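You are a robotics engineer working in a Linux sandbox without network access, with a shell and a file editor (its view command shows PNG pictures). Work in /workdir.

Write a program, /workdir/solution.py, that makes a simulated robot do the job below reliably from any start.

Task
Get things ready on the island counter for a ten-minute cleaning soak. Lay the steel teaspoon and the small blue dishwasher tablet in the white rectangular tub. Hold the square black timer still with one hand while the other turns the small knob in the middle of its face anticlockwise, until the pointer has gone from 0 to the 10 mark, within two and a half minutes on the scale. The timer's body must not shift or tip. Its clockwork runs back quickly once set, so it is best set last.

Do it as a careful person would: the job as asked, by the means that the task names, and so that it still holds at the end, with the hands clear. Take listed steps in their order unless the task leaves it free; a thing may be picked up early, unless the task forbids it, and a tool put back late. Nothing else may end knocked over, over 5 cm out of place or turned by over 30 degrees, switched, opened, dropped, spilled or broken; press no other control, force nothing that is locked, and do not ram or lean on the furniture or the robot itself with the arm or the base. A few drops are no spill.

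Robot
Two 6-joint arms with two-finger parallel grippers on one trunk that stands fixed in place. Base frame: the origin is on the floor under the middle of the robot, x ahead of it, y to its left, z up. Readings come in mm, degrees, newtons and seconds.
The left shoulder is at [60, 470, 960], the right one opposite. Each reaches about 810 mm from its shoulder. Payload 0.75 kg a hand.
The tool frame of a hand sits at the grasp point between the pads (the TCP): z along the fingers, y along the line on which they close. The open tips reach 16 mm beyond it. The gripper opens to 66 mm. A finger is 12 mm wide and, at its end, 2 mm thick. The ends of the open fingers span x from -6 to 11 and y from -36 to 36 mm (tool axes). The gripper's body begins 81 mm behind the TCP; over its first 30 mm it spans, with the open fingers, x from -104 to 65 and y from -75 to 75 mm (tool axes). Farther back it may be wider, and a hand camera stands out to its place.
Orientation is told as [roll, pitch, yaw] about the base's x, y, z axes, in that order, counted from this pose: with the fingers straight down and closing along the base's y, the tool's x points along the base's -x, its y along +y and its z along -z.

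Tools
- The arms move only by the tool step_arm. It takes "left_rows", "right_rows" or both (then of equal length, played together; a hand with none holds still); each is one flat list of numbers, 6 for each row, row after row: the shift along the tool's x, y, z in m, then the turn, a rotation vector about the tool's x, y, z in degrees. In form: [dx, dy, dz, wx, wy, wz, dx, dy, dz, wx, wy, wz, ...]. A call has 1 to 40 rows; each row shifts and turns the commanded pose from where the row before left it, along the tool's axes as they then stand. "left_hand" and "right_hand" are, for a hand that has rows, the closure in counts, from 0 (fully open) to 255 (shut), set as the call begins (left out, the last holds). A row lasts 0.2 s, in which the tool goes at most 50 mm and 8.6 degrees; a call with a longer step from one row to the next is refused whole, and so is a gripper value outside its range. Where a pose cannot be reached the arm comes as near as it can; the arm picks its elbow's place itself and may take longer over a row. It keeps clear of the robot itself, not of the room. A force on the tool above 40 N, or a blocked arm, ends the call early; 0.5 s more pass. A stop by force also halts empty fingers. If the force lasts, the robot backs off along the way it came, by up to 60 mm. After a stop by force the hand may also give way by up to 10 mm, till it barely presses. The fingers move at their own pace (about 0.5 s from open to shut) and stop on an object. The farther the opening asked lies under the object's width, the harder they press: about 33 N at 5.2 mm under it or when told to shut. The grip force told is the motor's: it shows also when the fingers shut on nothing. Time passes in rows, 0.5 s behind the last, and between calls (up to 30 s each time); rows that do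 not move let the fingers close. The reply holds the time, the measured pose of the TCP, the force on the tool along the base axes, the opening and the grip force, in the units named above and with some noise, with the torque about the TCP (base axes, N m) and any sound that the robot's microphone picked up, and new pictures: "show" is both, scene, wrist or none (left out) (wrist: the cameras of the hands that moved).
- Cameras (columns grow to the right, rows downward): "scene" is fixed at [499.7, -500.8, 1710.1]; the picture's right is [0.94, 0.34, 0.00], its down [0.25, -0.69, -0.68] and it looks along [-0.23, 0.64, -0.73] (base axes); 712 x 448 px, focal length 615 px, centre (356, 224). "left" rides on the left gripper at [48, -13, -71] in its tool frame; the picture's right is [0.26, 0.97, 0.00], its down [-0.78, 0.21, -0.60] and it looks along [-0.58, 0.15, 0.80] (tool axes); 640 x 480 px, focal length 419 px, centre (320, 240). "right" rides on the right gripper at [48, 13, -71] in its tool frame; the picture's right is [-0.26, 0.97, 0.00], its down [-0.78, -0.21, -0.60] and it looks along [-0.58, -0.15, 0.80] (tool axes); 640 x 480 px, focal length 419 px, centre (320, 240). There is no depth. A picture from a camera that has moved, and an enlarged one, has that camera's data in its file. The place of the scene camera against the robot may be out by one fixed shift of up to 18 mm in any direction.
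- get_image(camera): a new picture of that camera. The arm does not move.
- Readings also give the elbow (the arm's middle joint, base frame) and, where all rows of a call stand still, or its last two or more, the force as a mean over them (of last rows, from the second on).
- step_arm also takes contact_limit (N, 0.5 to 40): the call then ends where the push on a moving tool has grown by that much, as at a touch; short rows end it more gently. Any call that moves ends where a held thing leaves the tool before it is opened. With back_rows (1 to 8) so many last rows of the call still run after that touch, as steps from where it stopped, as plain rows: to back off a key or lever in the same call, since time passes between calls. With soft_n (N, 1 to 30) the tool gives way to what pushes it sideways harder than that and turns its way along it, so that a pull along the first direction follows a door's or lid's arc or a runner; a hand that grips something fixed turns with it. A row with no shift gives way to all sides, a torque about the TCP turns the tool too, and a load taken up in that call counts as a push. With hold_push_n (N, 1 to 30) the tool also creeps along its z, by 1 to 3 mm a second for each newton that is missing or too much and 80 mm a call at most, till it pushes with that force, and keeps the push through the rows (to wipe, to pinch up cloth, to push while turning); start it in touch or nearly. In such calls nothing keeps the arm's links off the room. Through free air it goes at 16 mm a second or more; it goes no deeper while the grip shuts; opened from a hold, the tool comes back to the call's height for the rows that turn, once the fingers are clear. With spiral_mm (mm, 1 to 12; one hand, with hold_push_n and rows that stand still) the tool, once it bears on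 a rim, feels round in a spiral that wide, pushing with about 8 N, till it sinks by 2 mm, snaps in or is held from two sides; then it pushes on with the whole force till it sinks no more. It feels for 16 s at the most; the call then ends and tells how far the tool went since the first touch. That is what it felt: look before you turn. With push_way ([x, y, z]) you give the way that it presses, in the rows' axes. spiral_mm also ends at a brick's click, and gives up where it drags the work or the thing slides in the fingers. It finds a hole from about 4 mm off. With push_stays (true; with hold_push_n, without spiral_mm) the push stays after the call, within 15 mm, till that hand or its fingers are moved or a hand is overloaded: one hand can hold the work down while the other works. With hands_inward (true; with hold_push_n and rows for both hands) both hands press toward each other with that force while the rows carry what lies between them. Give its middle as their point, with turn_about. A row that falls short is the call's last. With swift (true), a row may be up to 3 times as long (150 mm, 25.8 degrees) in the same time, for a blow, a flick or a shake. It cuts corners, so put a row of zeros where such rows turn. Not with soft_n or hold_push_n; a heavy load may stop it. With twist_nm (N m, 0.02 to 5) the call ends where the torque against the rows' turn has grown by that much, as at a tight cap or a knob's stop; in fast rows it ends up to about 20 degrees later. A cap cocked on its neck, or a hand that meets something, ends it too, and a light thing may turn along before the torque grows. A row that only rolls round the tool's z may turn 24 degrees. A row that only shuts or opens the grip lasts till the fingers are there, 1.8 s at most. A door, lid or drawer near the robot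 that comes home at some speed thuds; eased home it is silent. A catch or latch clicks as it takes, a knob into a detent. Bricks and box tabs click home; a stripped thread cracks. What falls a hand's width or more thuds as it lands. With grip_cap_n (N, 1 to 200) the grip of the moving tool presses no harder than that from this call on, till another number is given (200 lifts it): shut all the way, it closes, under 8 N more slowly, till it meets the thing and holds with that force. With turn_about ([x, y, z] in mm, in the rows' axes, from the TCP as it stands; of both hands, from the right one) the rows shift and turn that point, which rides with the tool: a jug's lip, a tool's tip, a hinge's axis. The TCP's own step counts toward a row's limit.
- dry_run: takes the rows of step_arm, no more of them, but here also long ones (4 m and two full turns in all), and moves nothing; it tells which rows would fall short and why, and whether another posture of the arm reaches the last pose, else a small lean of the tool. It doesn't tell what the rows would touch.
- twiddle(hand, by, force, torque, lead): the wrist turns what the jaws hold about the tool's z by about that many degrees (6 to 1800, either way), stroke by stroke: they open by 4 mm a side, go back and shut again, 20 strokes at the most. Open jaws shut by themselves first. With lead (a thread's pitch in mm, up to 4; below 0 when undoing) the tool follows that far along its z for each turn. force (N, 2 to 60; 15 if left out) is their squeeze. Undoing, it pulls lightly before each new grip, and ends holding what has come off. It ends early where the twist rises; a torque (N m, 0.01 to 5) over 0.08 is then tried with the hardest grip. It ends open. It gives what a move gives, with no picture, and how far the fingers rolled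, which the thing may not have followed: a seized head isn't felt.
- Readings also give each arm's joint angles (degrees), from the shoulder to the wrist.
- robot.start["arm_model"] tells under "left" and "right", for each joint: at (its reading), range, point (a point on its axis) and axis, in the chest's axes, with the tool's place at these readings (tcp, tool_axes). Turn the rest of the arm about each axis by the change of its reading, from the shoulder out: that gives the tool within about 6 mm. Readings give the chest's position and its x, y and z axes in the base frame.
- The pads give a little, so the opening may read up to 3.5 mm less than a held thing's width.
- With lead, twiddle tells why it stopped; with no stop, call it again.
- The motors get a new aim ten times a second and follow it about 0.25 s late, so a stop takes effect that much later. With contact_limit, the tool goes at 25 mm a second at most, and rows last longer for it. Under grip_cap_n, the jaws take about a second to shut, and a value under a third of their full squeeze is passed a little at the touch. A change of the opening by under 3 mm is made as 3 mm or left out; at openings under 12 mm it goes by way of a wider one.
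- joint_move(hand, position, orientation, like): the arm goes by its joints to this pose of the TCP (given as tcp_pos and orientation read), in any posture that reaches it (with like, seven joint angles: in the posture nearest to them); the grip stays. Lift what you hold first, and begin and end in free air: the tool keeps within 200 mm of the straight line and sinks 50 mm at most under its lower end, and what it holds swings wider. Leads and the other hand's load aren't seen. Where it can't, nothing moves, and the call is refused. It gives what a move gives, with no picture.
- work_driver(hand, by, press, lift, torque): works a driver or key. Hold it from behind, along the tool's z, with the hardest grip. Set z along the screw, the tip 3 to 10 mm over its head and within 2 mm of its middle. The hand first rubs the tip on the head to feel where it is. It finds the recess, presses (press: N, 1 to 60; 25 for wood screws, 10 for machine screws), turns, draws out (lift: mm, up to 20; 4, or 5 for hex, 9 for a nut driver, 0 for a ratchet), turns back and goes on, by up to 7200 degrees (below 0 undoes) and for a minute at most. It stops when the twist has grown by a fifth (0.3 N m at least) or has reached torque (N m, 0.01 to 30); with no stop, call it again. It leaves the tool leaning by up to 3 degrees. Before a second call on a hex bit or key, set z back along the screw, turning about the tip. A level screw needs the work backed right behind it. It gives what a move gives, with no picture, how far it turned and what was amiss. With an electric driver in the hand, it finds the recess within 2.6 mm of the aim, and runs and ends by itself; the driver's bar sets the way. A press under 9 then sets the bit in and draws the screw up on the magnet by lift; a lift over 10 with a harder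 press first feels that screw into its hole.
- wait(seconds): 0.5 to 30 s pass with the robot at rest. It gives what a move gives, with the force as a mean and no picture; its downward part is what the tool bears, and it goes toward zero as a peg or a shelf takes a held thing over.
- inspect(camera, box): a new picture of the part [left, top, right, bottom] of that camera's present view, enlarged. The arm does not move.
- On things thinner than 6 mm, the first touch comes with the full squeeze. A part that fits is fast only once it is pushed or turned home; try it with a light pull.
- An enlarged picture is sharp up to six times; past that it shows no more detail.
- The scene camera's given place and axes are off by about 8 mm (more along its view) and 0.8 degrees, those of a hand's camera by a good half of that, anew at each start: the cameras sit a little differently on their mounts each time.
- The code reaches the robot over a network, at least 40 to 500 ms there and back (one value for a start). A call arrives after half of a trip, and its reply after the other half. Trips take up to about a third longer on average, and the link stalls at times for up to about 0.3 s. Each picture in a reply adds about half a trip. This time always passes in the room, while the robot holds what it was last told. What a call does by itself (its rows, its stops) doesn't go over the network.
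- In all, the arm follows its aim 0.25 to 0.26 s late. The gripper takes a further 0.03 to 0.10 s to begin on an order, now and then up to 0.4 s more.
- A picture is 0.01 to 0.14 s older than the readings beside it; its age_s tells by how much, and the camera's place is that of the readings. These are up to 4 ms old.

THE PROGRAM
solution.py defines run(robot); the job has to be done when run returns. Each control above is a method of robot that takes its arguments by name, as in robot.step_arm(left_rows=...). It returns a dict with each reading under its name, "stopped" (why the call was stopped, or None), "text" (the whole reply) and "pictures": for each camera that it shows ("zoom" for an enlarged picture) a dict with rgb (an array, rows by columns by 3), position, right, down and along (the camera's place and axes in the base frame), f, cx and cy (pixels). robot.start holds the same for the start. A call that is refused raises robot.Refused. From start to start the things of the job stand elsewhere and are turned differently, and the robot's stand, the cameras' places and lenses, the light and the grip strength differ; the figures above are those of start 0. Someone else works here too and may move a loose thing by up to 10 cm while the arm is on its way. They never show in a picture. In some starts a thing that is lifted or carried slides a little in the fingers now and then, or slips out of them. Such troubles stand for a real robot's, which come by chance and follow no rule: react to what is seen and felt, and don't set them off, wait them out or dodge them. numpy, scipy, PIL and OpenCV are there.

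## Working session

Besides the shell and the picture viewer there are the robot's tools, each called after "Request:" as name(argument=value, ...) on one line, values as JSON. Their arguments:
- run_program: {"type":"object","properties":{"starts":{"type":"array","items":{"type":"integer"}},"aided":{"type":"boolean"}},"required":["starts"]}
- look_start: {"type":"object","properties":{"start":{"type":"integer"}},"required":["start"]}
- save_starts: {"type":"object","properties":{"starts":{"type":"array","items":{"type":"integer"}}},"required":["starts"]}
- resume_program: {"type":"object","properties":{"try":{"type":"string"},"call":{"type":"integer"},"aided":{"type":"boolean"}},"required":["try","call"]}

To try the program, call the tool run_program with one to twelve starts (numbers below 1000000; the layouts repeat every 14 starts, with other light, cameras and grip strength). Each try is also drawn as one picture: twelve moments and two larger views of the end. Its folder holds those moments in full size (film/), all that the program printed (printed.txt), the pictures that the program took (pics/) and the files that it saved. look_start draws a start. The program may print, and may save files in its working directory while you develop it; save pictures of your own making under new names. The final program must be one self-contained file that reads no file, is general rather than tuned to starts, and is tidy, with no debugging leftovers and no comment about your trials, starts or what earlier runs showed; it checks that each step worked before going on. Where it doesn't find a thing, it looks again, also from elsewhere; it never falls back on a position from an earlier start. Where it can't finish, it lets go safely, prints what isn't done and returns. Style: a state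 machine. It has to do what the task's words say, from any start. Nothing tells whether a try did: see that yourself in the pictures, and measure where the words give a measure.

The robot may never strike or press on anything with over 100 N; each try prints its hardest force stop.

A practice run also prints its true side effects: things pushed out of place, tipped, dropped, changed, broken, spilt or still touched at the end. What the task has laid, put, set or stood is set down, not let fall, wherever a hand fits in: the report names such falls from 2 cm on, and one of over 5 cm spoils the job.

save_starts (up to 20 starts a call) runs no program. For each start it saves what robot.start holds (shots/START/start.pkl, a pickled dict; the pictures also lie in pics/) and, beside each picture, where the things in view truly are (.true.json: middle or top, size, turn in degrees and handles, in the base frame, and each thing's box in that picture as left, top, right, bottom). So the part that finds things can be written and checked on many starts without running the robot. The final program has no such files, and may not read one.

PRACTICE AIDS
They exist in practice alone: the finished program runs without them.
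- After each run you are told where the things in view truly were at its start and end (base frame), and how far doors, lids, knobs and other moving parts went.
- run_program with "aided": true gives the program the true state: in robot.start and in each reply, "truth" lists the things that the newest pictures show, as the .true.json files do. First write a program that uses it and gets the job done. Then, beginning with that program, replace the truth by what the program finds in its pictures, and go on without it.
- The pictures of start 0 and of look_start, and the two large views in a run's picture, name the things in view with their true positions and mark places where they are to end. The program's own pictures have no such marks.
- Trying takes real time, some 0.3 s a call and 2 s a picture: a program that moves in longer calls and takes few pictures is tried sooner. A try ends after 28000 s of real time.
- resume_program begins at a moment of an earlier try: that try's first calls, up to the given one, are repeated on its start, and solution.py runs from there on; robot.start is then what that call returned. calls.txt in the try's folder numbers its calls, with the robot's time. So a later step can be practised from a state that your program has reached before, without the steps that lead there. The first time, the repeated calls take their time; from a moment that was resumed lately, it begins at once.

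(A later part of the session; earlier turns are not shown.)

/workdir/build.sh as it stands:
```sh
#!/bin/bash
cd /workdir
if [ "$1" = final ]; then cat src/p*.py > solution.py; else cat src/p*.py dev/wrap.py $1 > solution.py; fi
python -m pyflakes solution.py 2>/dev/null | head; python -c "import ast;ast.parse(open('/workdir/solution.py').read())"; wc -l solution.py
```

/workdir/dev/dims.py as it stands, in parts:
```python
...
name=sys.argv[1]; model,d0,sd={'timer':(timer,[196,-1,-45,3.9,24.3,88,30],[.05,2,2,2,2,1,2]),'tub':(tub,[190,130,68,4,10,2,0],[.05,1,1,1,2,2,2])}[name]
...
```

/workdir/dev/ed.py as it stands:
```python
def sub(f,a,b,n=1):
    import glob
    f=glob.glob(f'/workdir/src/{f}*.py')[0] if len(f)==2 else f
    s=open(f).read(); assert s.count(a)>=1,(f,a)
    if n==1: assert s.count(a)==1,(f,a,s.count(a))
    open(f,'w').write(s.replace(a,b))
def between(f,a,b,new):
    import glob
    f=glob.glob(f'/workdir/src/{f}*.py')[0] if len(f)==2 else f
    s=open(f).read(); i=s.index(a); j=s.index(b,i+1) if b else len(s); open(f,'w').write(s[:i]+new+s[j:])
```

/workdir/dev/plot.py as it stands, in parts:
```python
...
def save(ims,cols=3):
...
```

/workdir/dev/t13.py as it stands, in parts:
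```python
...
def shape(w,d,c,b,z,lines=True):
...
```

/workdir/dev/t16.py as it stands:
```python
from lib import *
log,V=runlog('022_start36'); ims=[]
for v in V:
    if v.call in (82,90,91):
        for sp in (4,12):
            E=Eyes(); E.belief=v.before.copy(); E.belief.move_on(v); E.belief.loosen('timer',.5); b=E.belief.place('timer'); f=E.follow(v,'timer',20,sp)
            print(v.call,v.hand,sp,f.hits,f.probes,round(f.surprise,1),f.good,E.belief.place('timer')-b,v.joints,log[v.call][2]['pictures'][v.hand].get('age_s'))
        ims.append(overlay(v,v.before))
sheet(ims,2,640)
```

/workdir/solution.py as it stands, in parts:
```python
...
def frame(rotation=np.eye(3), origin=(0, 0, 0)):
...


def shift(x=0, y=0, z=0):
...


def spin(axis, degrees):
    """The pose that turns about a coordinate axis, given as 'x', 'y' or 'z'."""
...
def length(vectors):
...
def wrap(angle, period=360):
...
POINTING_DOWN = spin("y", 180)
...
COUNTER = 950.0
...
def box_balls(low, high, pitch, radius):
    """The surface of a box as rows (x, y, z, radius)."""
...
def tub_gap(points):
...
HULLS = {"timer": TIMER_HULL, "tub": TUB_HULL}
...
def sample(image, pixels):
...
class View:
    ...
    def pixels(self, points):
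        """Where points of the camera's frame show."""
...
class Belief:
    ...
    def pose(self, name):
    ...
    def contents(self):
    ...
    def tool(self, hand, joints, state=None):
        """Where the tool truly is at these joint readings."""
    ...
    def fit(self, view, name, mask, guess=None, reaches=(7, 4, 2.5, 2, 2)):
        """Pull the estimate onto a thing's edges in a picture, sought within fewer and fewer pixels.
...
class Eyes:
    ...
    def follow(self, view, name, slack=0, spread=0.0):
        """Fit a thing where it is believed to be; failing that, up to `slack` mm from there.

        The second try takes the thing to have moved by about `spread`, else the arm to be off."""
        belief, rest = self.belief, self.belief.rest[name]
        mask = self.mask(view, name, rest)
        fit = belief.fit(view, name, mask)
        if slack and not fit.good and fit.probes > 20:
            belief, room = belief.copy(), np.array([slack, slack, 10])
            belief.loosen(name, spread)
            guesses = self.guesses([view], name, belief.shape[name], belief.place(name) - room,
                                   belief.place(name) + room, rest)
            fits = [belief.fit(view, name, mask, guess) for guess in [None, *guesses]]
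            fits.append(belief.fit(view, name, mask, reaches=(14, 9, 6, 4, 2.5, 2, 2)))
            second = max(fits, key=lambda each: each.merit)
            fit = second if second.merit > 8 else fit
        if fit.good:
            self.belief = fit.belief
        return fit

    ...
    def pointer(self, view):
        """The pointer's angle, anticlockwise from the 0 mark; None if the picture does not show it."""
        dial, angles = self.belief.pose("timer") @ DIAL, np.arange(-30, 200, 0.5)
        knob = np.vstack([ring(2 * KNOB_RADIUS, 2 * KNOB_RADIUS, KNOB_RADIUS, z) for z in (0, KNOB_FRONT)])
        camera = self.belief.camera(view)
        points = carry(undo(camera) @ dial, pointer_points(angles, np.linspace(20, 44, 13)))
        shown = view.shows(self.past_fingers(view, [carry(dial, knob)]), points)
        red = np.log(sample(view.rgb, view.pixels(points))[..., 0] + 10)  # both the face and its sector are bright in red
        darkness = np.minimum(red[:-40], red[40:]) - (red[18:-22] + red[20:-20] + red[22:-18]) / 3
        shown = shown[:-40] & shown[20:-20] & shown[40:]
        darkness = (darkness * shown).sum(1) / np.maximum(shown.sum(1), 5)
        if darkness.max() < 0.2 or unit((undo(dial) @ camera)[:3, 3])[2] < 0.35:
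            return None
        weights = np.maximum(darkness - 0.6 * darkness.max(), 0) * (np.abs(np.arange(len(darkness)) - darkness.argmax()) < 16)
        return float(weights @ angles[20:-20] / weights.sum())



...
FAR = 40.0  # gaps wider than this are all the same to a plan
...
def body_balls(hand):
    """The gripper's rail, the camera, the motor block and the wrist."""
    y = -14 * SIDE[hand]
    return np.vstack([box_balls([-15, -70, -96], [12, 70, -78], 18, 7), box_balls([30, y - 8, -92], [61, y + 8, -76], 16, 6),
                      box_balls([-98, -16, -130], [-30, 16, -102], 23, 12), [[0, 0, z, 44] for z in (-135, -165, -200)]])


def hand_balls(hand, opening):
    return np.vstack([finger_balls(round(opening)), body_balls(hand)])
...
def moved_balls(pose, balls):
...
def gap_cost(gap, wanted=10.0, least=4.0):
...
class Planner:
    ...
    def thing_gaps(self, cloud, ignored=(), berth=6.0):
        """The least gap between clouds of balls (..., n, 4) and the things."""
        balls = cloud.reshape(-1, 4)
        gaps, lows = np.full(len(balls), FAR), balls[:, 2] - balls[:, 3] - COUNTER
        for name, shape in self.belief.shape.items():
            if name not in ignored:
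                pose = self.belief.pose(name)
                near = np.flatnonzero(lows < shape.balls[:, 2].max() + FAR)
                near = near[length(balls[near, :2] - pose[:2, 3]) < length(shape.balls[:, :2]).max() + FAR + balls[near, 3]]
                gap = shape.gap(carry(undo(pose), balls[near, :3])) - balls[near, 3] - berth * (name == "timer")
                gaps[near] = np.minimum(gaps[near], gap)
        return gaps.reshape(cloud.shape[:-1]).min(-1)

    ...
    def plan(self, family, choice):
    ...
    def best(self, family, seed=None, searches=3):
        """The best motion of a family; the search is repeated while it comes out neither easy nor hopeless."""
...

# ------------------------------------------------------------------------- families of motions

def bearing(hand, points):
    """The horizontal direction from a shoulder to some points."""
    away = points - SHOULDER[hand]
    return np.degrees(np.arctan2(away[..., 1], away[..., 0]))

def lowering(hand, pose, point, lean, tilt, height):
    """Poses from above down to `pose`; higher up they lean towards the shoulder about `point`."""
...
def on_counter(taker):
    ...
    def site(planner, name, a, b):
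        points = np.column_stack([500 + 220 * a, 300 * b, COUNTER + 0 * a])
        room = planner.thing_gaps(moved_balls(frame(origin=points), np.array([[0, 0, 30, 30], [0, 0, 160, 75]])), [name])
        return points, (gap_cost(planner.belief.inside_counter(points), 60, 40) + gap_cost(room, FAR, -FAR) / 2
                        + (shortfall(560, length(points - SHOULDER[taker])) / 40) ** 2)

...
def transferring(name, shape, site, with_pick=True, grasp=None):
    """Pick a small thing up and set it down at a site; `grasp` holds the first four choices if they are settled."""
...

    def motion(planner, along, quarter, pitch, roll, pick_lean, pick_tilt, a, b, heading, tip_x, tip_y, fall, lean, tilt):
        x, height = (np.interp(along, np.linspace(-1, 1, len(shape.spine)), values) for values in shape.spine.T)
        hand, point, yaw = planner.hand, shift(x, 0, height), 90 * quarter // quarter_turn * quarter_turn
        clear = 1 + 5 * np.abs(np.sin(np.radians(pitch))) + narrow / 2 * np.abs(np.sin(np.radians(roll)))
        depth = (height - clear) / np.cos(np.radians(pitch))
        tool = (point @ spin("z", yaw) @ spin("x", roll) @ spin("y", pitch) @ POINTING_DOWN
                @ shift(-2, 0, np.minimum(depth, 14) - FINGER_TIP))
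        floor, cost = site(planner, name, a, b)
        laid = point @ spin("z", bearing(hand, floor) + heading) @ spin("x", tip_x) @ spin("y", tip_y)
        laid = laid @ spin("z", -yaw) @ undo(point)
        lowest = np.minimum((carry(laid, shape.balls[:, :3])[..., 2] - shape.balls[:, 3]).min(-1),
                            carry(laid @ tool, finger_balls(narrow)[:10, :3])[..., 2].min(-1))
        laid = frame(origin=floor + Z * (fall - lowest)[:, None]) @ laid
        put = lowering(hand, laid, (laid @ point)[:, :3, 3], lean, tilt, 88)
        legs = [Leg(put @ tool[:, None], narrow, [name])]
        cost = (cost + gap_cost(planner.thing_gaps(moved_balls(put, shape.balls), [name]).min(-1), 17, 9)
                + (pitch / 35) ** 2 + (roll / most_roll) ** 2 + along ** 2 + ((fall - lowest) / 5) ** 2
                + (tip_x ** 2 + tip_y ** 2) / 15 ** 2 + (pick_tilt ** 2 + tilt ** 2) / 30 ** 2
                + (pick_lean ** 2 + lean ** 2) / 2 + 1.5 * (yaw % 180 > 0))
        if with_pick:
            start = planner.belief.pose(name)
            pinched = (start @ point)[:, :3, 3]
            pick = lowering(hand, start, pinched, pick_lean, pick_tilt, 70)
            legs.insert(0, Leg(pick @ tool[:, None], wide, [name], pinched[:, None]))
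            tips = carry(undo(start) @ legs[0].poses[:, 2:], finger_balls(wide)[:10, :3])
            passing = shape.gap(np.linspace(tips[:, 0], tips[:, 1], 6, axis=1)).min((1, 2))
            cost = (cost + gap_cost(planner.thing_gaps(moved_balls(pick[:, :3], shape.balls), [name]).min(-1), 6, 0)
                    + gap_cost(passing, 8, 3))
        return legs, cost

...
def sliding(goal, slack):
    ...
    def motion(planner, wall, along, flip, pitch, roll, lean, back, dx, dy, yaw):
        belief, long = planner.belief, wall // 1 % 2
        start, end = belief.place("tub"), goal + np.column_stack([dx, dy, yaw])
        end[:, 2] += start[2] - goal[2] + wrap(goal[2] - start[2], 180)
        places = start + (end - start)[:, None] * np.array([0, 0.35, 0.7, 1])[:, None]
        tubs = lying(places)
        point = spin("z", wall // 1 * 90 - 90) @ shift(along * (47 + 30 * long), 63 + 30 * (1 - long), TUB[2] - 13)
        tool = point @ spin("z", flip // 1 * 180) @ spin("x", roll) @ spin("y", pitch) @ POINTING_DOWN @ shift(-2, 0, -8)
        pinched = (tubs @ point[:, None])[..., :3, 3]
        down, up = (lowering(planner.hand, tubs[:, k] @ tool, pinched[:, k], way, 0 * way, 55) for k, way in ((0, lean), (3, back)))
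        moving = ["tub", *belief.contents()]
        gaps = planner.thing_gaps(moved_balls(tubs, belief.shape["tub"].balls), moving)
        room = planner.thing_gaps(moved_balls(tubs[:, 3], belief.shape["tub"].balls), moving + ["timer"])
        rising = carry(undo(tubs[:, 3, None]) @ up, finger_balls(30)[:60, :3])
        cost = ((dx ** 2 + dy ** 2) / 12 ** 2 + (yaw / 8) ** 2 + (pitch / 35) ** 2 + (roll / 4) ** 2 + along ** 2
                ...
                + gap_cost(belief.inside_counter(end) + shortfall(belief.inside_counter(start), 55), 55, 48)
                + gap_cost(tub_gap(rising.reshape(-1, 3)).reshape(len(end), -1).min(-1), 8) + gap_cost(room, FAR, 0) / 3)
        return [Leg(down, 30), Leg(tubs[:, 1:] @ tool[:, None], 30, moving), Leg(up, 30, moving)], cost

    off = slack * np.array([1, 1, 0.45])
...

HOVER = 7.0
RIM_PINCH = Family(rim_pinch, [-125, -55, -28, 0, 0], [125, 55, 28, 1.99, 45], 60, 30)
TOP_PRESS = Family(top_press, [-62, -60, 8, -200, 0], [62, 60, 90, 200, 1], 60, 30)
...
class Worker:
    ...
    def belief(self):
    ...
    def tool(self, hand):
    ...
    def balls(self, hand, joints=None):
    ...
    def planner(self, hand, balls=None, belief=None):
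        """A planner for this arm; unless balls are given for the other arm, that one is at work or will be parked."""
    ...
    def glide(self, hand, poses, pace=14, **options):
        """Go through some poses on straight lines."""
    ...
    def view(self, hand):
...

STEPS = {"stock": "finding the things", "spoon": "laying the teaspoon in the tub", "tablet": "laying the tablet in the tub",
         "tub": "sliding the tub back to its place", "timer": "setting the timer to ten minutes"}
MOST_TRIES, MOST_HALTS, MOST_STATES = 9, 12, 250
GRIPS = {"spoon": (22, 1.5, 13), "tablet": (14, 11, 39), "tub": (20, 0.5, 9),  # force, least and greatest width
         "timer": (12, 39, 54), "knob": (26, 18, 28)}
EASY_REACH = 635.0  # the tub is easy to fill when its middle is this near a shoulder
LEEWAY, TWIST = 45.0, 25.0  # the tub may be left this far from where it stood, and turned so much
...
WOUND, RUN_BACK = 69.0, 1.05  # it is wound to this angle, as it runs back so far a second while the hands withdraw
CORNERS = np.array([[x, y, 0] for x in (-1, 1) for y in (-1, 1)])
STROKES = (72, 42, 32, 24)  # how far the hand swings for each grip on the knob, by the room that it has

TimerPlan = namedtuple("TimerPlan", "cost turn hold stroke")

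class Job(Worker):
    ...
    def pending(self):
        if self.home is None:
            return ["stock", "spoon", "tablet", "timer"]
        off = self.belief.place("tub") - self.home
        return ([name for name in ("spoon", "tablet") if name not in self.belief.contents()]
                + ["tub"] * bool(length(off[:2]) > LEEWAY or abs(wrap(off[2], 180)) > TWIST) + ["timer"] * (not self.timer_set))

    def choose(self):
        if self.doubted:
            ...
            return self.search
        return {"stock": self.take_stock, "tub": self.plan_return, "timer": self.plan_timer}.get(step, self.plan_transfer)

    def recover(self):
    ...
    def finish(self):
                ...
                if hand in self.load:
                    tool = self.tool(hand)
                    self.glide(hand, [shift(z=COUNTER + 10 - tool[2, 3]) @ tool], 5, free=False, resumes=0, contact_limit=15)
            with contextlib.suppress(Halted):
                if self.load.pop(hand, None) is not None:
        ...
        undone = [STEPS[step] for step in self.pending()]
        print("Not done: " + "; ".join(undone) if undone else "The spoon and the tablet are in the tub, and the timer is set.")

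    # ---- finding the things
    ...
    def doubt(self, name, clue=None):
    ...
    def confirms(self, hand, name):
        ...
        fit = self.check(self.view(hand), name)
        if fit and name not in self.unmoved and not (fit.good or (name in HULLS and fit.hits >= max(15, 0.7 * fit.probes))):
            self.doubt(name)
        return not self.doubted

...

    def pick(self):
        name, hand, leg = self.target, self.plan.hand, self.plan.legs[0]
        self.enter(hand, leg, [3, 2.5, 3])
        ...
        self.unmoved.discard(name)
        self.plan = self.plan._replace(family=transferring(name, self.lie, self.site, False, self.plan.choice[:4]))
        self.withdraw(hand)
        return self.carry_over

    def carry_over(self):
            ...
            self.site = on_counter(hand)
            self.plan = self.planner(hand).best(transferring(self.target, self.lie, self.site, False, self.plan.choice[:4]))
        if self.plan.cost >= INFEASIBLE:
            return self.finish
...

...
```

```bash
cd /workdir/dev && export OMP_NUM_THREADS=1 OPENBLAS_NUM_THREADS=1 && cp -r ../src /tmp/src_ctx8 && cat > e9.py <<'E'
from ed import *
sub('p4','''        The second try takes the thing to have moved by about `spread`, else the arm to be off."""''','''        The second try takes the thing to have moved by about `spread`, or the arm to be off."""''')
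sub('p4','fits.append(belief.fit(view, name, mask, reaches=','fits.append(self.belief.fit(view, name, mask, reaches=')
sub('p4','''        red = np.log(sample(view.rgb, view.pixels(points))[..., 0] + 10)  # both the face and its sector are bright in red
''','''        red = np.log(sample(view.rgb, view.pixels(points))[..., 0] + 10)  # the whole face is bright in red
''')
sub('p4','''        weights = np.maximum(darkness - 0.6 * darkness.max(), 0) * (np.abs(np.arange(len(darkness)) - darkness.argmax()) < 16)
''','''        near = np.abs(np.arange(len(darkness)) - darkness.argmax()) < 16
        weights = np.maximum(darkness - 0.6 * darkness.max(), 0) * near
''')
sub('p5','''    return np.vstack([box_balls([-15, -70, -96], [12, 70, -78], 18, 7), box_balls([30, y - 8, -92], [61, y + 8, -76], 16, 6),
                      box_balls([-98, -16, -130], [-30, 16, -102], 23, 12), [[0, 0, z, 44] for z in (-135, -165, -200)]])
''','''    return np.vstack([box_balls([-15, -70, -96], [12, 70, -78], 18, 7),
                      box_balls([30, y - 8, -92], [61, y + 8, -76], 16, 6),
                      box_balls([-98, -16, -130], [-30, 16, -102], 23, 12),
                      [[0, 0, z, 44] for z in (-135, -165, -200)]])
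''')
sub('p5','''                pose = self.belief.pose(name)
                near = np.flatnonzero(lows < shape.balls[:, 2].max() + FAR)
                near = near[length(balls[near, :2] - pose[:2, 3]) < length(shape.balls[:, :2]).max() + FAR + balls[near, 3]]
''','''                pose, radius = self.belief.pose(name), length(shape.balls[:, :2]).max()
                near = np.flatnonzero(lows < shape.balls[:, 2].max() + FAR)
                near = near[length(balls[near, :2] - pose[:2, 3]) < radius + FAR + balls[near, 3]]
''')
sub('p5','''        room = planner.thing_gaps(moved_balls(frame(origin=points), np.array([[0, 0, 30, 30], [0, 0, 160, 75]])), [name])
''','''        hand_above = moved_balls(frame(origin=points), np.array([[0, 0, 30, 30], [0, 0, 160, 75]]))
        room = planner.thing_gaps(hand_above, [name])
''')
sub('p5','''    def motion(planner, along, quarter, pitch, roll, pick_lean, pick_tilt, a, b, heading, tip_x, tip_y, fall, lean, tilt):
''','''    def motion(planner, along, quarter, pitch, roll, pick_lean, pick_tilt,
               a, b, heading, tip_x, tip_y, fall, lean, tilt):
''')
sub('p5','''        tool = point @ spin("z", flip // 1 * 180) @ spin("x", roll) @ spin("y", pitch) @ POINTING_DOWN @ shift(-2, 0, -8)
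''','''        tool = (point @ spin("z", flip // 1 * 180) @ spin("x", roll) @ spin("y", pitch) @ POINTING_DOWN
                @ shift(-2, 0, -8))
''')
sub('p5','''        down, up = (lowering(planner.hand, tubs[:, k] @ tool, pinched[:, k], way, 0 * way, 55) for k, way in ((0, lean), (3, back)))
''','''        down = lowering(planner.hand, tubs[:, 0] @ tool, pinched[:, 0], lean, 0 * lean, 55)
        up = lowering(planner.hand, tubs[:, 3] @ tool, pinched[:, 3], back, 0 * back, 55)
''')
sub('p5','''                + gap_cost(tub_gap(rising.reshape(-1, 3)).reshape(len(end), -1).min(-1), 8) + gap_cost(room, FAR, 0) / 3)
''','''                + gap_cost(tub_gap(rising.reshape(-1, 3)).reshape(len(end), -1).min(-1), 8)
                + gap_cost(room, FAR, 0) / 3)
''')
sub('p5','HOVER = 7.0\n','')
sub('p5','''# ------------------------------------------------------------------------- families of motions

''','''# ------------------------------------------------------------------------- families of motions

HOVER = 7.0  # a hand that is to bear on the timer first stops this far above it


''')
between('p8','STEPS = {','MOST_TRIES,','''STEPS = {"stock": "finding the things",
         "spoon": "laying the teaspoon in the tub",
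         "tablet": "laying the tablet in the tub",
         "tub": "sliding the tub back to its place",
         "timer": "setting the timer to ten minutes"}
''')
sub('p8','''CORNERS = np.array([[x, y, 0] for x in (-1, 1) for y in (-1, 1)])
STROKES = (72, 42, 32, 24)  # how far the hand swings for each grip on the knob, by the room that it has
''','''STROKES = (72, 42, 32, 24)  # how far the hand swings for each grip on the knob, by the room that it has
CORNERS = np.array([[x, y, 0] for x in (-1, 1) for y in (-1, 1)])  # of a level patch to look at
''')
sub('p8','''        return ([name for name in ("spoon", "tablet") if name not in self.belief.contents()]
                + ["tub"] * bool(length(off[:2]) > LEEWAY or abs(wrap(off[2], 180)) > TWIST) + ["timer"] * (not self.timer_set))
''','''        done = {"spoon": "spoon" in self.belief.contents(), "tablet": "tablet" in self.belief.contents(),
                "tub": length(off[:2]) <= LEEWAY and abs(wrap(off[2], 180)) <= TWIST, "timer": self.timer_set}
        return [step for step in done if not done[step]]
''')
sub('p8','''        return {"stock": self.take_stock, "tub": self.plan_return, "timer": self.plan_timer}.get(step, self.plan_transfer)
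''','''        return {"stock": self.take_stock, "spoon": self.plan_transfer, "tablet": self.plan_transfer,
                "tub": self.plan_return, "timer": self.plan_timer}[step]
''')
sub('p8','''                    tool = self.tool(hand)
                    self.glide(hand, [shift(z=COUNTER + 10 - tool[2, 3]) @ tool], 5, free=False, resumes=0, contact_limit=15)
''','''                    down = shift(z=COUNTER + 10 - self.tool(hand)[2, 3]) @ self.tool(hand)
                    self.glide(hand, [down], 5, free=False, resumes=0, contact_limit=15)
''')
sub('p8','''        print("Not done: " + "; ".join(undone) if undone else "The spoon and the tablet are in the tub, and the timer is set.")
''','''        if undone:
            print("Not done: " + "; ".join(undone) + ".")
        else:
            print("The spoon and the tablet are in the tub, and the timer is set.")
''')
sub('p8','''        if fit and name not in self.unmoved and not (fit.good or (name in HULLS and fit.hits >= max(15, 0.7 * fit.probes))):
            self.doubt(name)
''','''        if fit and not fit.good and name not in self.unmoved:
            glimpsed = name in HULLS and fit.hits >= max(15, 0.7 * fit.probes)
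            if not glimpsed:
                self.doubt(name)
''')
sub('p8','''            self.plan = self.planner(hand).best(transferring(self.target, self.lie, self.site, False, self.plan.choice[:4]))
''','''            self.plan = self.planner(hand).best(self.setting_down())
''')
sub('p8','''        self.plan = self.plan._replace(family=transferring(name, self.lie, self.site, False, self.plan.choice[:4]))
''','''        self.plan = self.plan._replace(family=self.setting_down())
''')
sub('p8','''    def pick(self):
''','''    def setting_down(self):
        """The ways in which the thing can be set down at its site with the grasp that the hand has."""
        return transferring(self.target, self.lie, self.site, False, self.plan.choice[:4])

    def pick(self):
''')
E
python e9.py && cd .. && ./build.sh final && awk 'length>120{print FILENAME": "FNR": "length}' solution.py; cd dev && python t16.py 2>&1 | head -3
cat > unused.py <<'E'
import ast,collections,re
s=open('/workdir/solution.py').read(); t=ast.parse(s)
uses=collections.Counter()
for n in ast.walk(t):
    if isinstance(n,ast.Name) and isinstance(n.ctx,ast.Load): uses[n.id]+=1
    if isinstance(n,ast.Attribute) and isinstance(n.ctx,ast.Load): uses[n.attr]+=1
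for n in ast.walk(t):
    if isinstance(n,(ast.FunctionDef,ast.ClassDef)) and not uses[n.name] and not n.name.startswith('__'): print('unused def',n.name)
    if isinstance(n,ast.Attribute) and isinstance(n.ctx,ast.Store) and not uses[n.attr]: print('unused attr',n.attr)
    if isinstance(n,(ast.Import,ast.ImportFrom)):
        for a in n.names:
            if not uses[(a.asname or a.name)]: print('unused import',a.name)
    if isinstance(n,ast.FunctionDef):
        loc={x.id for x in ast.walk(n) if isinstance(x,ast.Name) and isinstance(x.ctx,ast.Store)}|{a.arg for a in n.args.args}
        ld={x.id for x in ast.walk(n) if isinstance(x,ast.Name) and isinstance(x.ctx,ast.Load)}
        for v in loc-ld-{'_','self'}: print('unused local',n.name,v)
for n in t.body:
    if isinstance(n,ast.Assign):
        for x in ast.walk(n):
            if isinstance(x,ast.Name) and isinstance(x.ctx,ast.Store) and not uses[x.id]: print('unused global',x.id)
import builtins
defined={x.id for x in ast.walk(t) if isinstance(x,ast.Name) and isinstance(x.ctx,ast.Store)}|{a.arg for x in ast.walk(t) if isinstance(x,ast.arguments) for a in x.args+x.kwonlyargs+[y for y in (x.vararg,x.kwarg) if y]}|{x.name for x in ast.walk(t) if isinstance(x,(ast.FunctionDef,ast.ClassDef,ast.ExceptHandler))}|{(a.asname or a.name) for x in ast.walk(t) if isinstance(x,(ast.Import,ast.ImportFrom)) for a in x.names}|set(dir(builtins))
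print('undefined',{x.id for x in ast.walk(t) if isinstance(x,ast.Name)}-defined)
E
python unused.py
```

```text
2027 solution.py
82 right 4 77 82 10.5 True [0.5 0.  0.1] [  5.2  34.9  77.9  91.1  88.6 -65.5] 0.021
82 right 12 77 82 10.5 True [0.5 0.  0.1] [  5.2  34.9  77.9  91.1  88.6 -65.5] 0.021
90 right 4 78 85 8.0 True [ 0.5 -0.  -0. ] [  5.1  34.6  78.6  91.5  88.3 -66.6] 0.038
unused local in_tub name
undefined set()
```

Request:
run_program(starts=[85,86,87,88,89,90,91], aided=false)

```text
start 85: the program ran to its end; ended at 313 s after 105 calls; force stops 0; side effects: none; picture: runs/023_start85/film.png
truly, at the start (base frame, mm): teaspoon middle [380.0, 30.0, 955.0], turned 0.0 degrees; white spoon tub top [666.0, 64.0, 954.0], turned 94.0 degrees; dishwasher tablet middle [431.0, 110.0, 958.0], turned -5.0 degrees; visual timer middle [410.0, -105.0, 1048.0], turned 126.0 degrees; timer dial middle [446.0, -79.0, 1048.0], turned to 0.0 degrees (shut 0.0, open 330.0); spoon tub middle [666.0, 64.0, 984.0], turned 94.0 degrees
truly, at the end (base frame, mm): teaspoon middle [656.0, 68.0, 960.0], turned -80.0 degrees; white spoon tub top [662.0, 70.0, 954.0], turned 92.0 degrees; dishwasher tablet middle [687.0, 101.0, 962.0], turned 3.0 degrees; visual timer middle [411.0, -105.0, 1048.0], turned 126.0 degrees; timer dial middle [447.0, -79.0, 1048.0], turned to 62.8 degrees (shut 0.0, open 330.0); spoon tub middle [662.0, 70.0, 984.0], turned 92.0 degrees; island baking cupboard top drawer middle [660.0, 93.0, 811.0], slid to 0.0 (shut 0.0, open 225.0)
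truly, parts that move: timer dial turns from 0 (shut) to 330 (open) degrees: 0 at the start, 0 to 72.5 on the way, 62.8 at the end; island baking cupboard top drawer slides from 0 (shut) to 225 (open) mm: 0 at the start, 0 to 0 on the way, 0 at the end
The spoon and the tablet are in the tub, and the timer is set.

start 86: the program ran to its end; ended at 206 s after 70 calls; force stops 0; side effects: none; picture: runs/023_start86/film.png
truly, at the start (base frame, mm): teaspoon middle [410.0, 192.0, 956.0], turned -93.0 degrees; white spoon tub top [609.0, 200.0, 954.0], turned 98.0 degrees; dishwasher tablet middle [369.0, 71.0, 958.0], turned 2.0 degrees; visual timer middle [510.0, 3.0, 1048.0], turned -5.0 degrees; timer dial middle [506.0, -41.0, 1048.0], turned to 0.0 degrees (shut 0.0, open 330.0); spoon tub middle [609.0, 200.0, 984.0], turned 98.0 degrees
truly, at the end (base frame, mm): teaspoon middle [611.0, 197.0, 960.0], turned -84.0 degrees; white spoon tub top [609.0, 200.0, 954.0], turned 98.0 degrees; dishwasher tablet middle [640.0, 219.0, 962.0], turned 96.0 degrees; visual timer middle [510.0, 4.0, 1048.0], turned -4.0 degrees; timer dial middle [507.0, -41.0, 1048.0], turned to 58.0 degrees (shut 0.0, open 330.0); spoon tub middle [609.0, 200.0, 984.0], turned 98.0 degrees
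truly, parts that move: timer dial turns from 0 (shut) to 330 (open) degrees: 0 at the start, 0 to 67.9 on the way, 58 at the end
The spoon and the tablet are in the tub, and the timer is set.

start 87: the program ran to its end; ended at 267 s after 91 calls; force stops 0; side effects: none; picture: runs/023_start87/film.png
truly, at the start (base frame, mm): teaspoon middle [384.0, 56.0, 956.0], turned 18.0 degrees; white spoon tub top [632.0, 17.0, 954.0], turned -1.0 degrees; dishwasher tablet middle [415.0, -105.0, 958.0], turned -92.0 degrees; visual timer middle [506.0, -160.0, 1048.0], turned -92.0 degrees; timer dial middle [462.0, -159.0, 1048.0], turned to 0.0 degrees (shut 0.0, open 330.0); spoon tub middle [632.0, 17.0, 984.0], turned -1.0 degrees
truly, at the end (base frame, mm): teaspoon middle [630.0, 24.0, 960.0], turned -8.0 degrees; white spoon tub top [631.0, 19.0, 954.0], turned -2.0 degrees; visual timer middle [506.0, -160.0, 1048.0], turned -92.0 degrees; timer dial middle [462.0, -159.0, 1048.0], turned to 59.7 degrees (shut 0.0, open 330.0); spoon tub middle [631.0, 19.0, 984.0], turned -2.0 degrees; island baking cupboard top drawer middle [660.0, 43.0, 811.0], slid to 0.0 (shut 0.0, open 225.0)
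truly, parts that move: timer dial turns from 0 (shut) to 330 (open) degrees: 0 at the start, 0 to 68.8 on the way, 59.7 at the end; island baking cupboard top drawer slides from 0 (shut) to 225 (open) mm: 0 at the start, 0 to 0 on the way, 0 at the end
The spoon and the tablet are in the tub, and the timer is set.

start 88: the program ran to its end; ended at 222 s after 72 calls; force stops 0; side effects: none; picture: runs/023_start88/film.png
truly, at the start (base frame, mm): teaspoon middle [380.0, 180.0, 955.0], turned 0.0 degrees; white spoon tub top [658.0, 195.0, 954.0], turned 163.0 degrees; dishwasher tablet middle [396.0, 237.0, 958.0], turned -3.0 degrees; visual timer middle [403.0, 36.0, 1048.0], turned 47.0 degrees; timer dial middle [435.0, 5.0, 1048.0], turned to 0.0 degrees (shut 0.0, open 330.0); spoon tub middle [658.0, 195.0, 984.0], turned 163.0 degrees
truly, at the end (base frame, mm): teaspoon middle [654.0, 209.0, 960.0], turned 2.0 degrees; white spoon tub top [658.0, 195.0, 954.0], turned 163.0 degrees; dishwasher tablet middle [643.0, 172.0, 962.0], turned 21.0 degrees; visual timer middle [403.0, 36.0, 1048.0], turned 47.0 degrees; timer dial middle [436.0, 6.0, 1048.0], turned to 58.8 degrees (shut 0.0, open 330.0); spoon tub middle [658.0, 195.0, 984.0], turned 163.0 degrees
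truly, parts that move: timer dial turns from 0 (shut) to 330 (open) degrees: 0 at the start, 0 to 69.2 on the way, 58.8 at the end
The spoon and the tablet are in the tub, and the timer is set.

start 89: the program ran to its end; ended at 512 s after 161 calls; force stops 4, the hardest at 40 N; side effects: none; picture: runs/023_start89/film.png
truly, at the start (base frame, mm): teaspoon middle [472.0, 29.0, 956.0], turned 42.0 degrees; white spoon tub top [721.0, 171.0, 954.0], turned -105.0 degrees; dishwasher tablet middle [513.0, -61.0, 958.0], turned -179.0 degrees; visual timer middle [581.0, -20.0, 1048.0], turned -90.0 degrees; timer dial middle [537.0, -20.0, 1048.0], turned to 0.0 degrees (shut 0.0, open 330.0)
truly, at the end (base frame, mm): teaspoon middle [722.0, 174.0, 960.0], turned 82.0 degrees; white spoon tub top [706.0, 172.0, 954.0], turned -100.0 degrees; dishwasher tablet middle [678.0, 144.0, 962.0], turned -114.0 degrees; visual timer middle [579.0, -19.0, 1048.0], turned -91.0 degrees; timer dial middle [534.0, -18.0, 1048.0], turned to 58.5 degrees (shut 0.0, open 330.0); spoon tub middle [706.0, 172.0, 984.0], turned -100.0 degrees; island baking cupboard top drawer middle [760.0, 143.0, 811.0], slid to 0.0 (shut 0.0, open 225.0)
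truly, parts that move: timer dial turns from 0 (shut) to 330 (open) degrees: 0 at the start, 0 to 67.9 on the way, 58.5 at the end; island baking cupboard top drawer slides from 0 (shut) to 225 (open) mm: 0 at the start, 0 to 0 on the way, 0 at the end
Halted: the left hand does not get to its place
The spoon and the tablet are in the tub, and the timer is set.

start 90: the program ran to its end; ended at 401 s after 103 calls; force stops 0; side effects: none; picture: runs/023_start90/film.png
truly, at the start (base frame, mm): teaspoon middle [383.0, -53.0, 956.0], turned -30.0 degrees; white spoon tub top [595.0, 45.0, 954.0], turned -90.0 degrees; dishwasher tablet middle [356.0, -186.0, 958.0], turned -45.0 degrees; visual timer middle [579.0, -151.0, 1048.0], turned 176.0 degrees; timer dial middle [582.0, -107.0, 1048.0], turned to 0.0 degrees (shut 0.0, open 330.0); spoon tub middle [595.0, 45.0, 984.0], turned -90.0 degrees
truly, at the end (base frame, mm): teaspoon middle [627.0, 84.0, 960.0], turned -48.0 degrees; white spoon tub top [619.0, 70.0, 954.0], turned -71.0 degrees; dishwasher tablet middle [620.0, 21.0, 962.0], turned 11.0 degrees; visual timer middle [578.0, -150.0, 1048.0], turned 176.0 degrees; timer dial middle [581.0, -105.0, 1048.0], turned to 54.0 degrees (shut 0.0, open 330.0); spoon tub middle [619.0, 70.0, 984.0], turned -71.0 degrees; muffin cup middle [560.0, 53.0, 801.0], turned -180.0 degrees; island baking cupboard top drawer middle [660.0, 43.0, 811.0], slid to 0.0 (shut 0.0, open 225.0); muffin cup middle [659.0, 53.0, 801.0], turned -180.0 degrees; muffin cup middle [460.0, 54.0, 801.0], turned -180.0 degrees; muffin cup middle [759.0, 55.0, 801.0], turned -180.0 degrees
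truly, parts that move: timer dial turns from 0 (shut) to 330 (open) degrees: 0 at the start, 0 to 65.6 on the way, 54 at the end; island baking cupboard top drawer slides from 0 (shut) to 225 (open) mm: 0 at the start, 0 to 0 on the way, 0 at the end
The spoon and the tablet are in the tub, and the timer is set.

start 91: the program ran to its end; ended at 307 s after 82 calls; force stops 0; side effects: none; picture: runs/023_start91/film.png
truly, at the start (base frame, mm): teaspoon middle [382.0, -83.0, 955.0], turned -2.0 degrees; white spoon tub top [514.0, 46.0, 954.0], turned -5.0 degrees; dishwasher tablet middle [379.0, -22.0, 958.0], turned -151.0 degrees; visual timer middle [494.0, -211.0, 1048.0], turned -130.0 degrees; timer dial middle [461.0, -182.0, 1048.0], turned to 0.0 degrees (shut 0.0, open 330.0); spoon tub middle [514.0, 46.0, 984.0], turned -5.0 degrees
truly, at the end (base frame, mm): teaspoon middle [521.0, 50.0, 960.0], turned -1.0 degrees; white spoon tub top [515.0, 45.0, 954.0], turned -5.0 degrees; dishwasher tablet middle [503.0, 23.0, 962.0], turned -170.0 degrees; visual timer middle [494.0, -211.0, 1048.0], turned -131.0 degrees; timer dial middle [460.0, -182.0, 1048.0], turned to 57.5 degrees (shut 0.0, open 330.0); spoon tub middle [515.0, 45.0, 984.0], turned -5.0 degrees; muffin cup middle [460.0, 4.0, 801.0], turned -180.0 degrees; muffin cup middle [560.0, 3.0, 801.0], turned -180.0 degrees; island baking cupboard top drawer middle [660.0, -7.0, 811.0], slid to 0.0 (shut 0.0, open 225.0); muffin cup middle [659.0, 3.0, 801.0], turned -180.0 degrees
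truly, parts that move: timer dial turns from 0 (shut) to 330 (open) degrees: 0 at the start, 0 to 68.1 on the way, 57.5 at the end; island baking cupboard top drawer slides from 0 (shut) to 225 (open) mm: 0 at the start, 0 to 0 on the way, 0 at the end
The spoon and the tablet are in the tub, and the timer is set.
```

View /workdir/runs/023_start87/film.png

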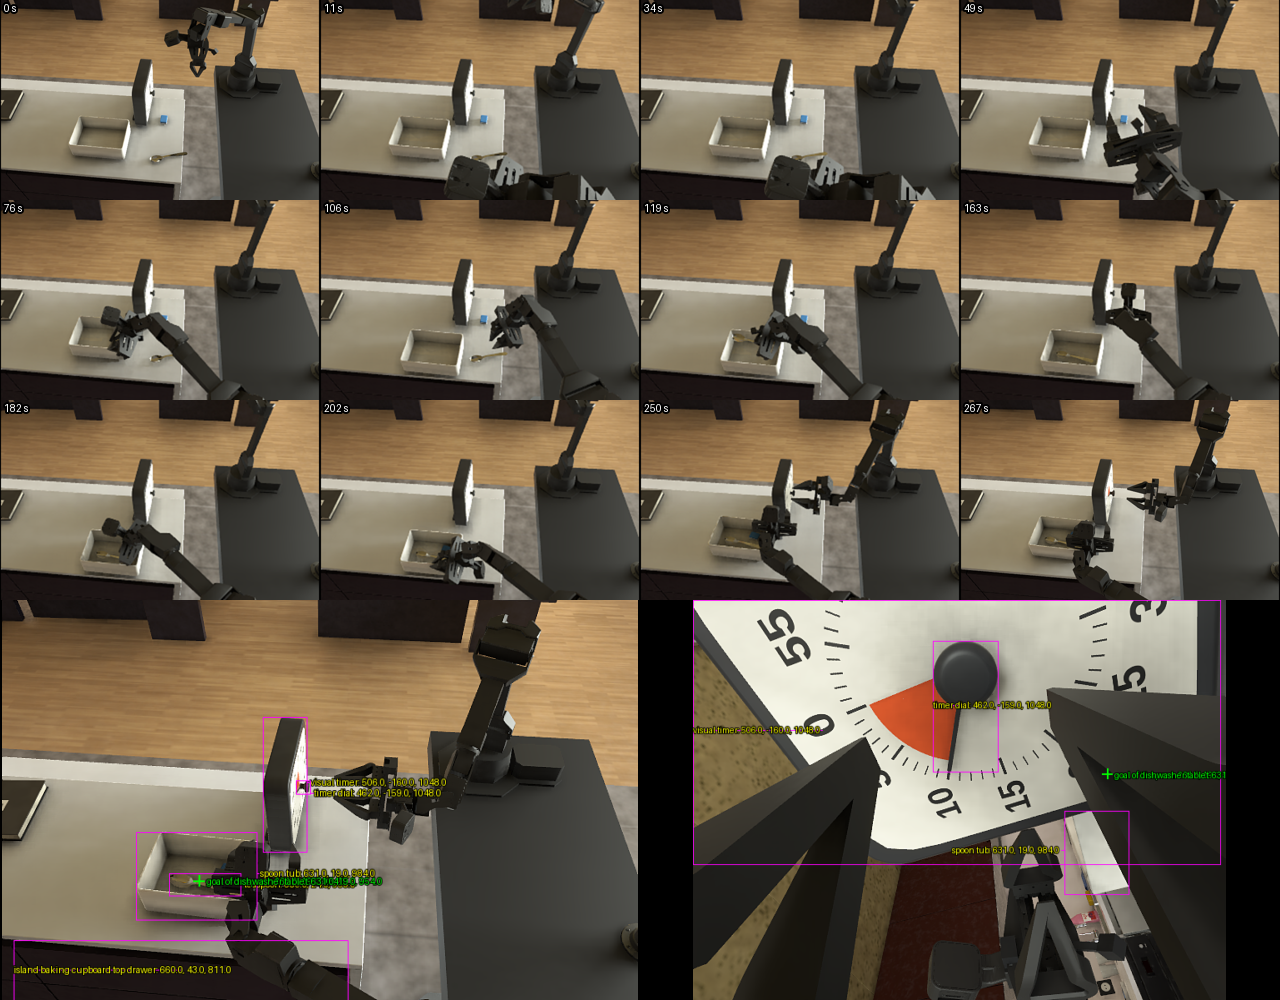

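```bash
cd /workdir && md5sum solution.py && ls runs/023_start87 runs/023_start87/pics | head -80; cut -c1-220 runs/023_start89/calls.txt | grep -n -i "stop\|force" | head -20; head -5 runs/023_start89/calls.txt | cut -c1-250
```

```text
4fbabfc8520a4fc464163ddf38510ca5  solution.py
runs/023_start87:
calls.txt
film
film.png
pics
printed.txt
solution.py

runs/023_start87/pics:
000_left.json
000_left.png
000_right.json
000_right.png
000_scene.json
000_scene.png
006_right.json
006_right.png
011_right.json
011_right.png
013_right.json
013_right.png
016_right.json
016_right.png
020_left.json
020_left.png
025_left.json
025_left.png
027_left.json
027_left.png
030_left.json
030_left.png
033_left.json
033_left.png
043_left.json
043_left.png
047_left.json
047_left.png
054_left.json
054_left.png
063_left.json
063_left.png
066_left.json
066_left.png
072_left.json
072_left.png
080_left.json
080_left.png
082_left.json
082_left.png
093_left.json
093_left.png
095_left.json
095_left.png
099_right.json
099_right.png
100_left.json
100_left.png
103_right.json
103_right.png
112_right.json
112_right.png
116_right.json
116_right.png
1 4.0 s step_arm
2 4.8 s joint_move
3 5.5 s joint_move
4 10.5 s step_arm
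5 11.3 s step_arm
```

```bash
cd /workdir && python -c "
from PIL import Image
ims=[Image.open(f'runs/023_start87/pics/{n}_left.png').convert('RGB') for n in ('093','095')]
s=Image.new('RGB',(1280,480)); [s.paste(i,(640*k,0)) for k,i in enumerate(ims)]; s.save('/tmp/v87.png')"
ls runs/023_start89/pics | grep png | tr '\n' ' '; echo; sed -n '30,200p' runs/023_start89/calls.txt | cut -c1-80 | paste - - - - | column -t | head -60; cat runs/023_start89/printed.txt
```

```text
000_left.png 000_right.png 000_scene.png 006_right.png 011_right.png 013_right.png 016_right.png 020_left.png 025_left.png 027_left.png 030_left.png 033_left.png 044_left.png 048_right.png 054_right.png 064_right.png 068_left.png 074_left.png 078_left.png 082_left.png 089_left.png 093_right.png 099_right.png 112_right.png 116_left.png 123_left.png 130_left.png 133_left.png 142_left.png 145_left.png 150_left.png 151_right.png 154_left.png 168_left.png 171_left.png 176_left.png 177_right.png 180_left.png 191_left.png 194_left.png 
Halted: the left hand does not get to its place
The spoon and the tablet are in the tub, and the timer is set.bash: column: command not found
```

View /tmp/v87.png

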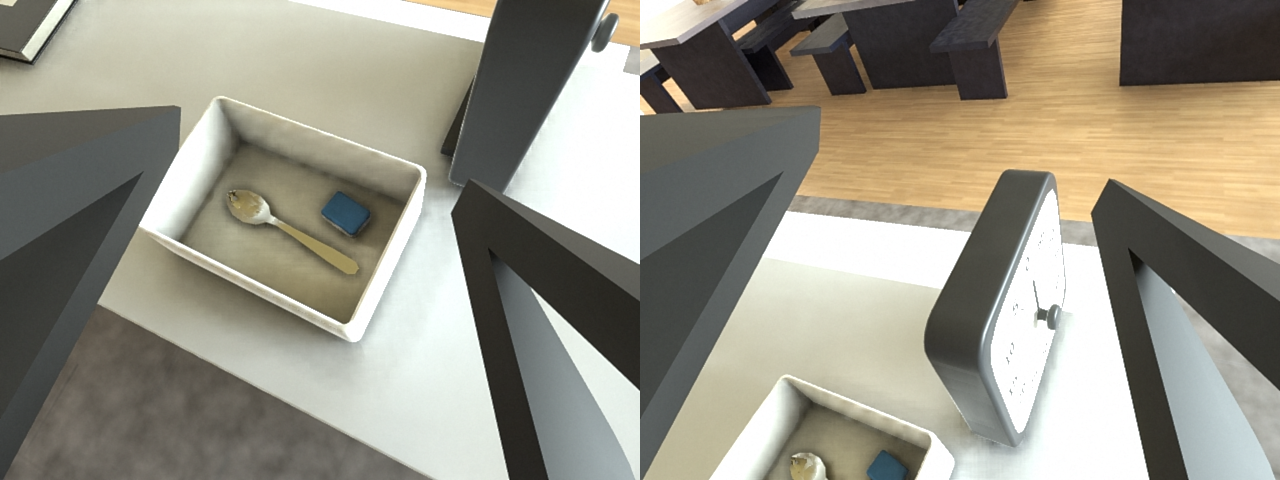

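View /workdir/runs/023_start89/film.png

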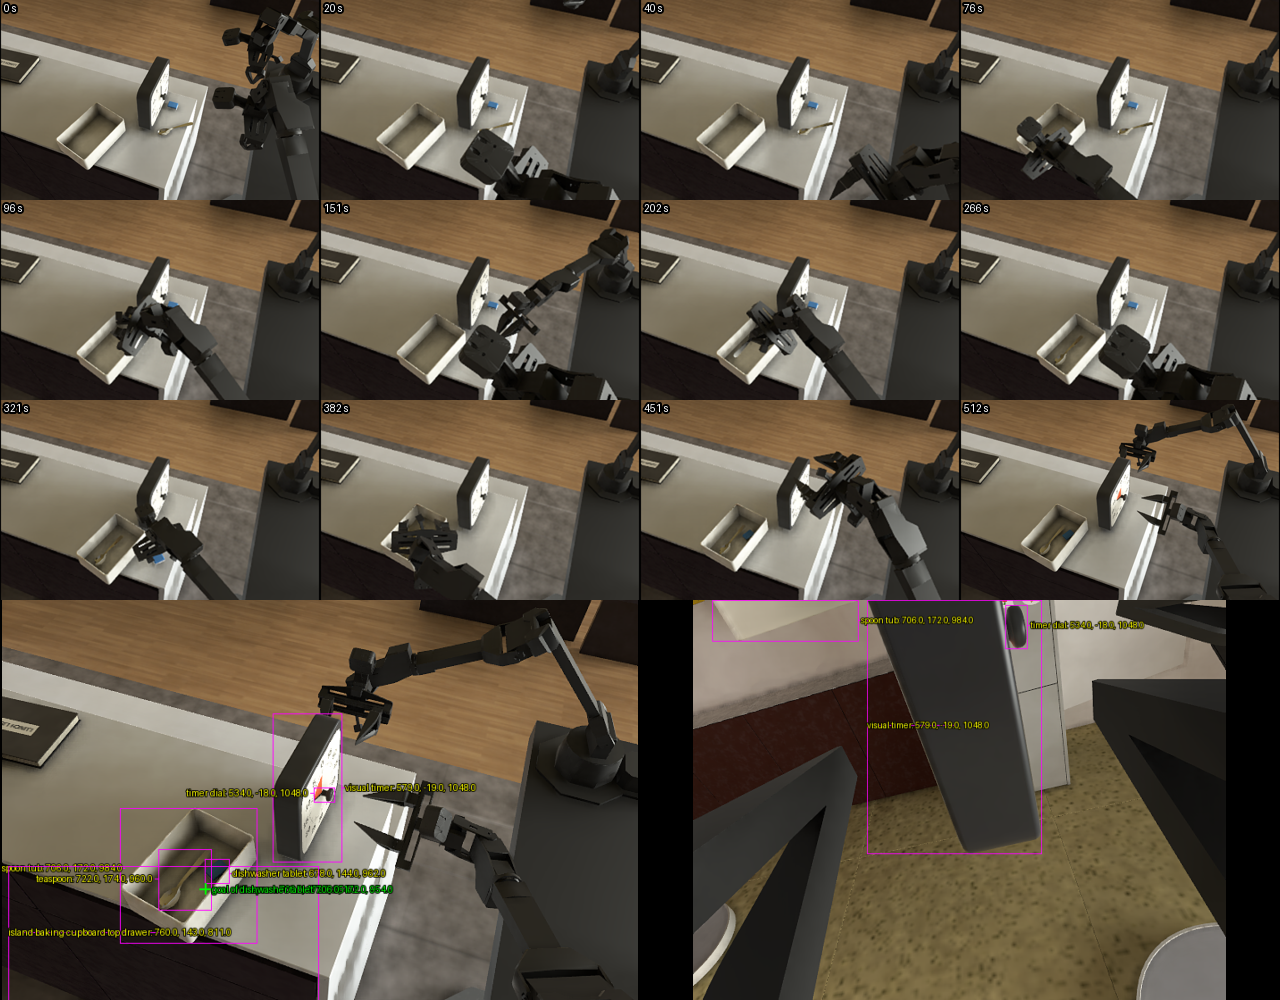

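```bash
cd /workdir && sed -n '30,200p' runs/023_start89/calls.txt | cut -c1-60 | paste - - - - - ; ls runs/023_start89/film
```

```text
30 96.2 s step_arm	31 97.2 s step_arm	32 98.0 s step_arm	33 134.8 s step_arm	34 139.2 s step_arm
35 140.0 s step_arm	36 143.3 s step_arm	37 144.7 s step_arm	38 147.6 s step_arm	39 150.4 s step_arm
40 151.2 s step_arm	41 154.3 s step_arm	42 155.2 s step_arm	43 156.3 s step_arm	44 159.3 s step_arm
45 164.9 s step_arm	46 165.7 s joint_move	47 166.8 s step_arm	48 167.6 s step_arm	49 177.5 s step_arm
50 181.5 s step_arm	51 182.2 s step_arm	52 184.7 s step_arm	53 186.1 s step_arm	54 188.4 s step_arm
55 191.8 s step_arm	56 192.5 s step_arm	57 201.7 s step_arm	58 205.3 s step_arm	59 206.1 s step_arm
60 215.0 s step_arm	61 218.4 s step_arm	62 219.2 s step_arm	63 222.0 s step_arm	64 223.8 s step_arm
65 226.4 s step_arm	66 229.6 s step_arm	67 231.6 s step_arm	68 232.4 s step_arm	69 265.9 s step_arm
70 269.8 s step_arm	71 270.6 s step_arm	72 273.7 s step_arm	73 275.4 s step_arm	74 278.4 s step_arm
75 282.4 s step_arm	76 283.2 s step_arm	77 286.0 s step_arm	78 287.4 s step_arm	79 288.4 s step_arm
80 290.4 s step_arm	81 292.0 s step_arm	82 292.9 s step_arm	83 293.9 s step_arm	84 297.1 s step_arm
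85 303.6 s step_arm	86 304.4 s joint_move	87 305.4 s step_arm	88 306.2 s step_arm	89 317.8 s step_arm
90 321.4 s step_arm	91 322.2 s step_arm	92 325.6 s step_arm	93 327.2 s step_arm	94 328.8 s step_arm
95 330.2 s step_arm	96 333.4 s step_arm	97 336.8 s step_arm	98 337.6 s step_arm	99 340.2 s step_arm
100 341.6 s step_arm	101 344.2 s step_arm	102 351.2 s step_arm	103 352.6 s step_arm	104 353.4 s step_arm
105 362.4 s step_arm	106 363.1 s step_arm	107 365.4 s step_arm	108 367.7 s step_arm	109 371.0 s step_arm
110 372.4 s step_arm	111 374.6 s step_arm	112 380.5 s step_arm	113 381.9 s step_arm	114 382.7 s step_arm
115 391.4 s step_arm	116 395.2 s step_arm	117 395.9 s step_arm	118 405.6 s step_arm	119 410.8 s step_arm
120 416.2 s step_arm	121 417.0 s step_arm	122 417.8 s step_arm	123 420.3 s step_arm	124 422.2 s step_arm
125 423.0 s step_arm	126 425.5 s step_arm	127 427.0 s step_arm	128 428.6 s step_arm	129 430.2 s step_arm
130 431.8 s step_arm	131 433.9 s step_arm	132 434.9 s step_arm	133 437.3 s step_arm	134 442.5 s step_arm
135 449.1 s step_arm	136 450.6 s step_arm	137 451.3 s step_arm	138 460.1 s step_arm	139 462.9 s step_arm
140 463.6 s step_arm	141 471.6 s step_arm	142 476.7 s step_arm	143 482.1 s step_arm	144 482.9 s step_arm
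145 483.8 s step_arm	146 486.2 s step_arm	147 488.4 s step_arm	148 489.2 s step_arm	149 491.6 s step_arm
150 493.2 s step_arm	151 494.8 s step_arm	152 496.3 s step_arm	153 497.9 s step_arm	154 498.9 s step_arm
155 503.7 s step_arm	156 504.6 s step_arm	157 506.6 s step_arm	158 507.4 s step_arm	159 508.6 s step_arm
160 510.8 s step_arm	161 511.6 s step_arm			
00_0s.png
01_20s.png
02_40s.png
03_76s.png
04_96s.png
05_151s.png
06_202s.png
07_266s.png
08_321s.png
09_382s.png
10_451s.png
11_512s.png
```

```bash
cd /workdir && cp solution.py /tmp/final_023.py && python -c "
from PIL import Image
ims=[Image.open(f'runs/023_start89/pics/{n}.png').convert('RGB') for n in ('150_left','154_left','168_left','176_left','180_left','191_left')]
s=Image.new('RGB',(1440,720)); [s.paste(i.resize((480,360)),(480*(k%3),360*(k//3))) for k,i in enumerate(ims)]; s.save('/tmp/v89.png')"
```

```text
(no output)
```

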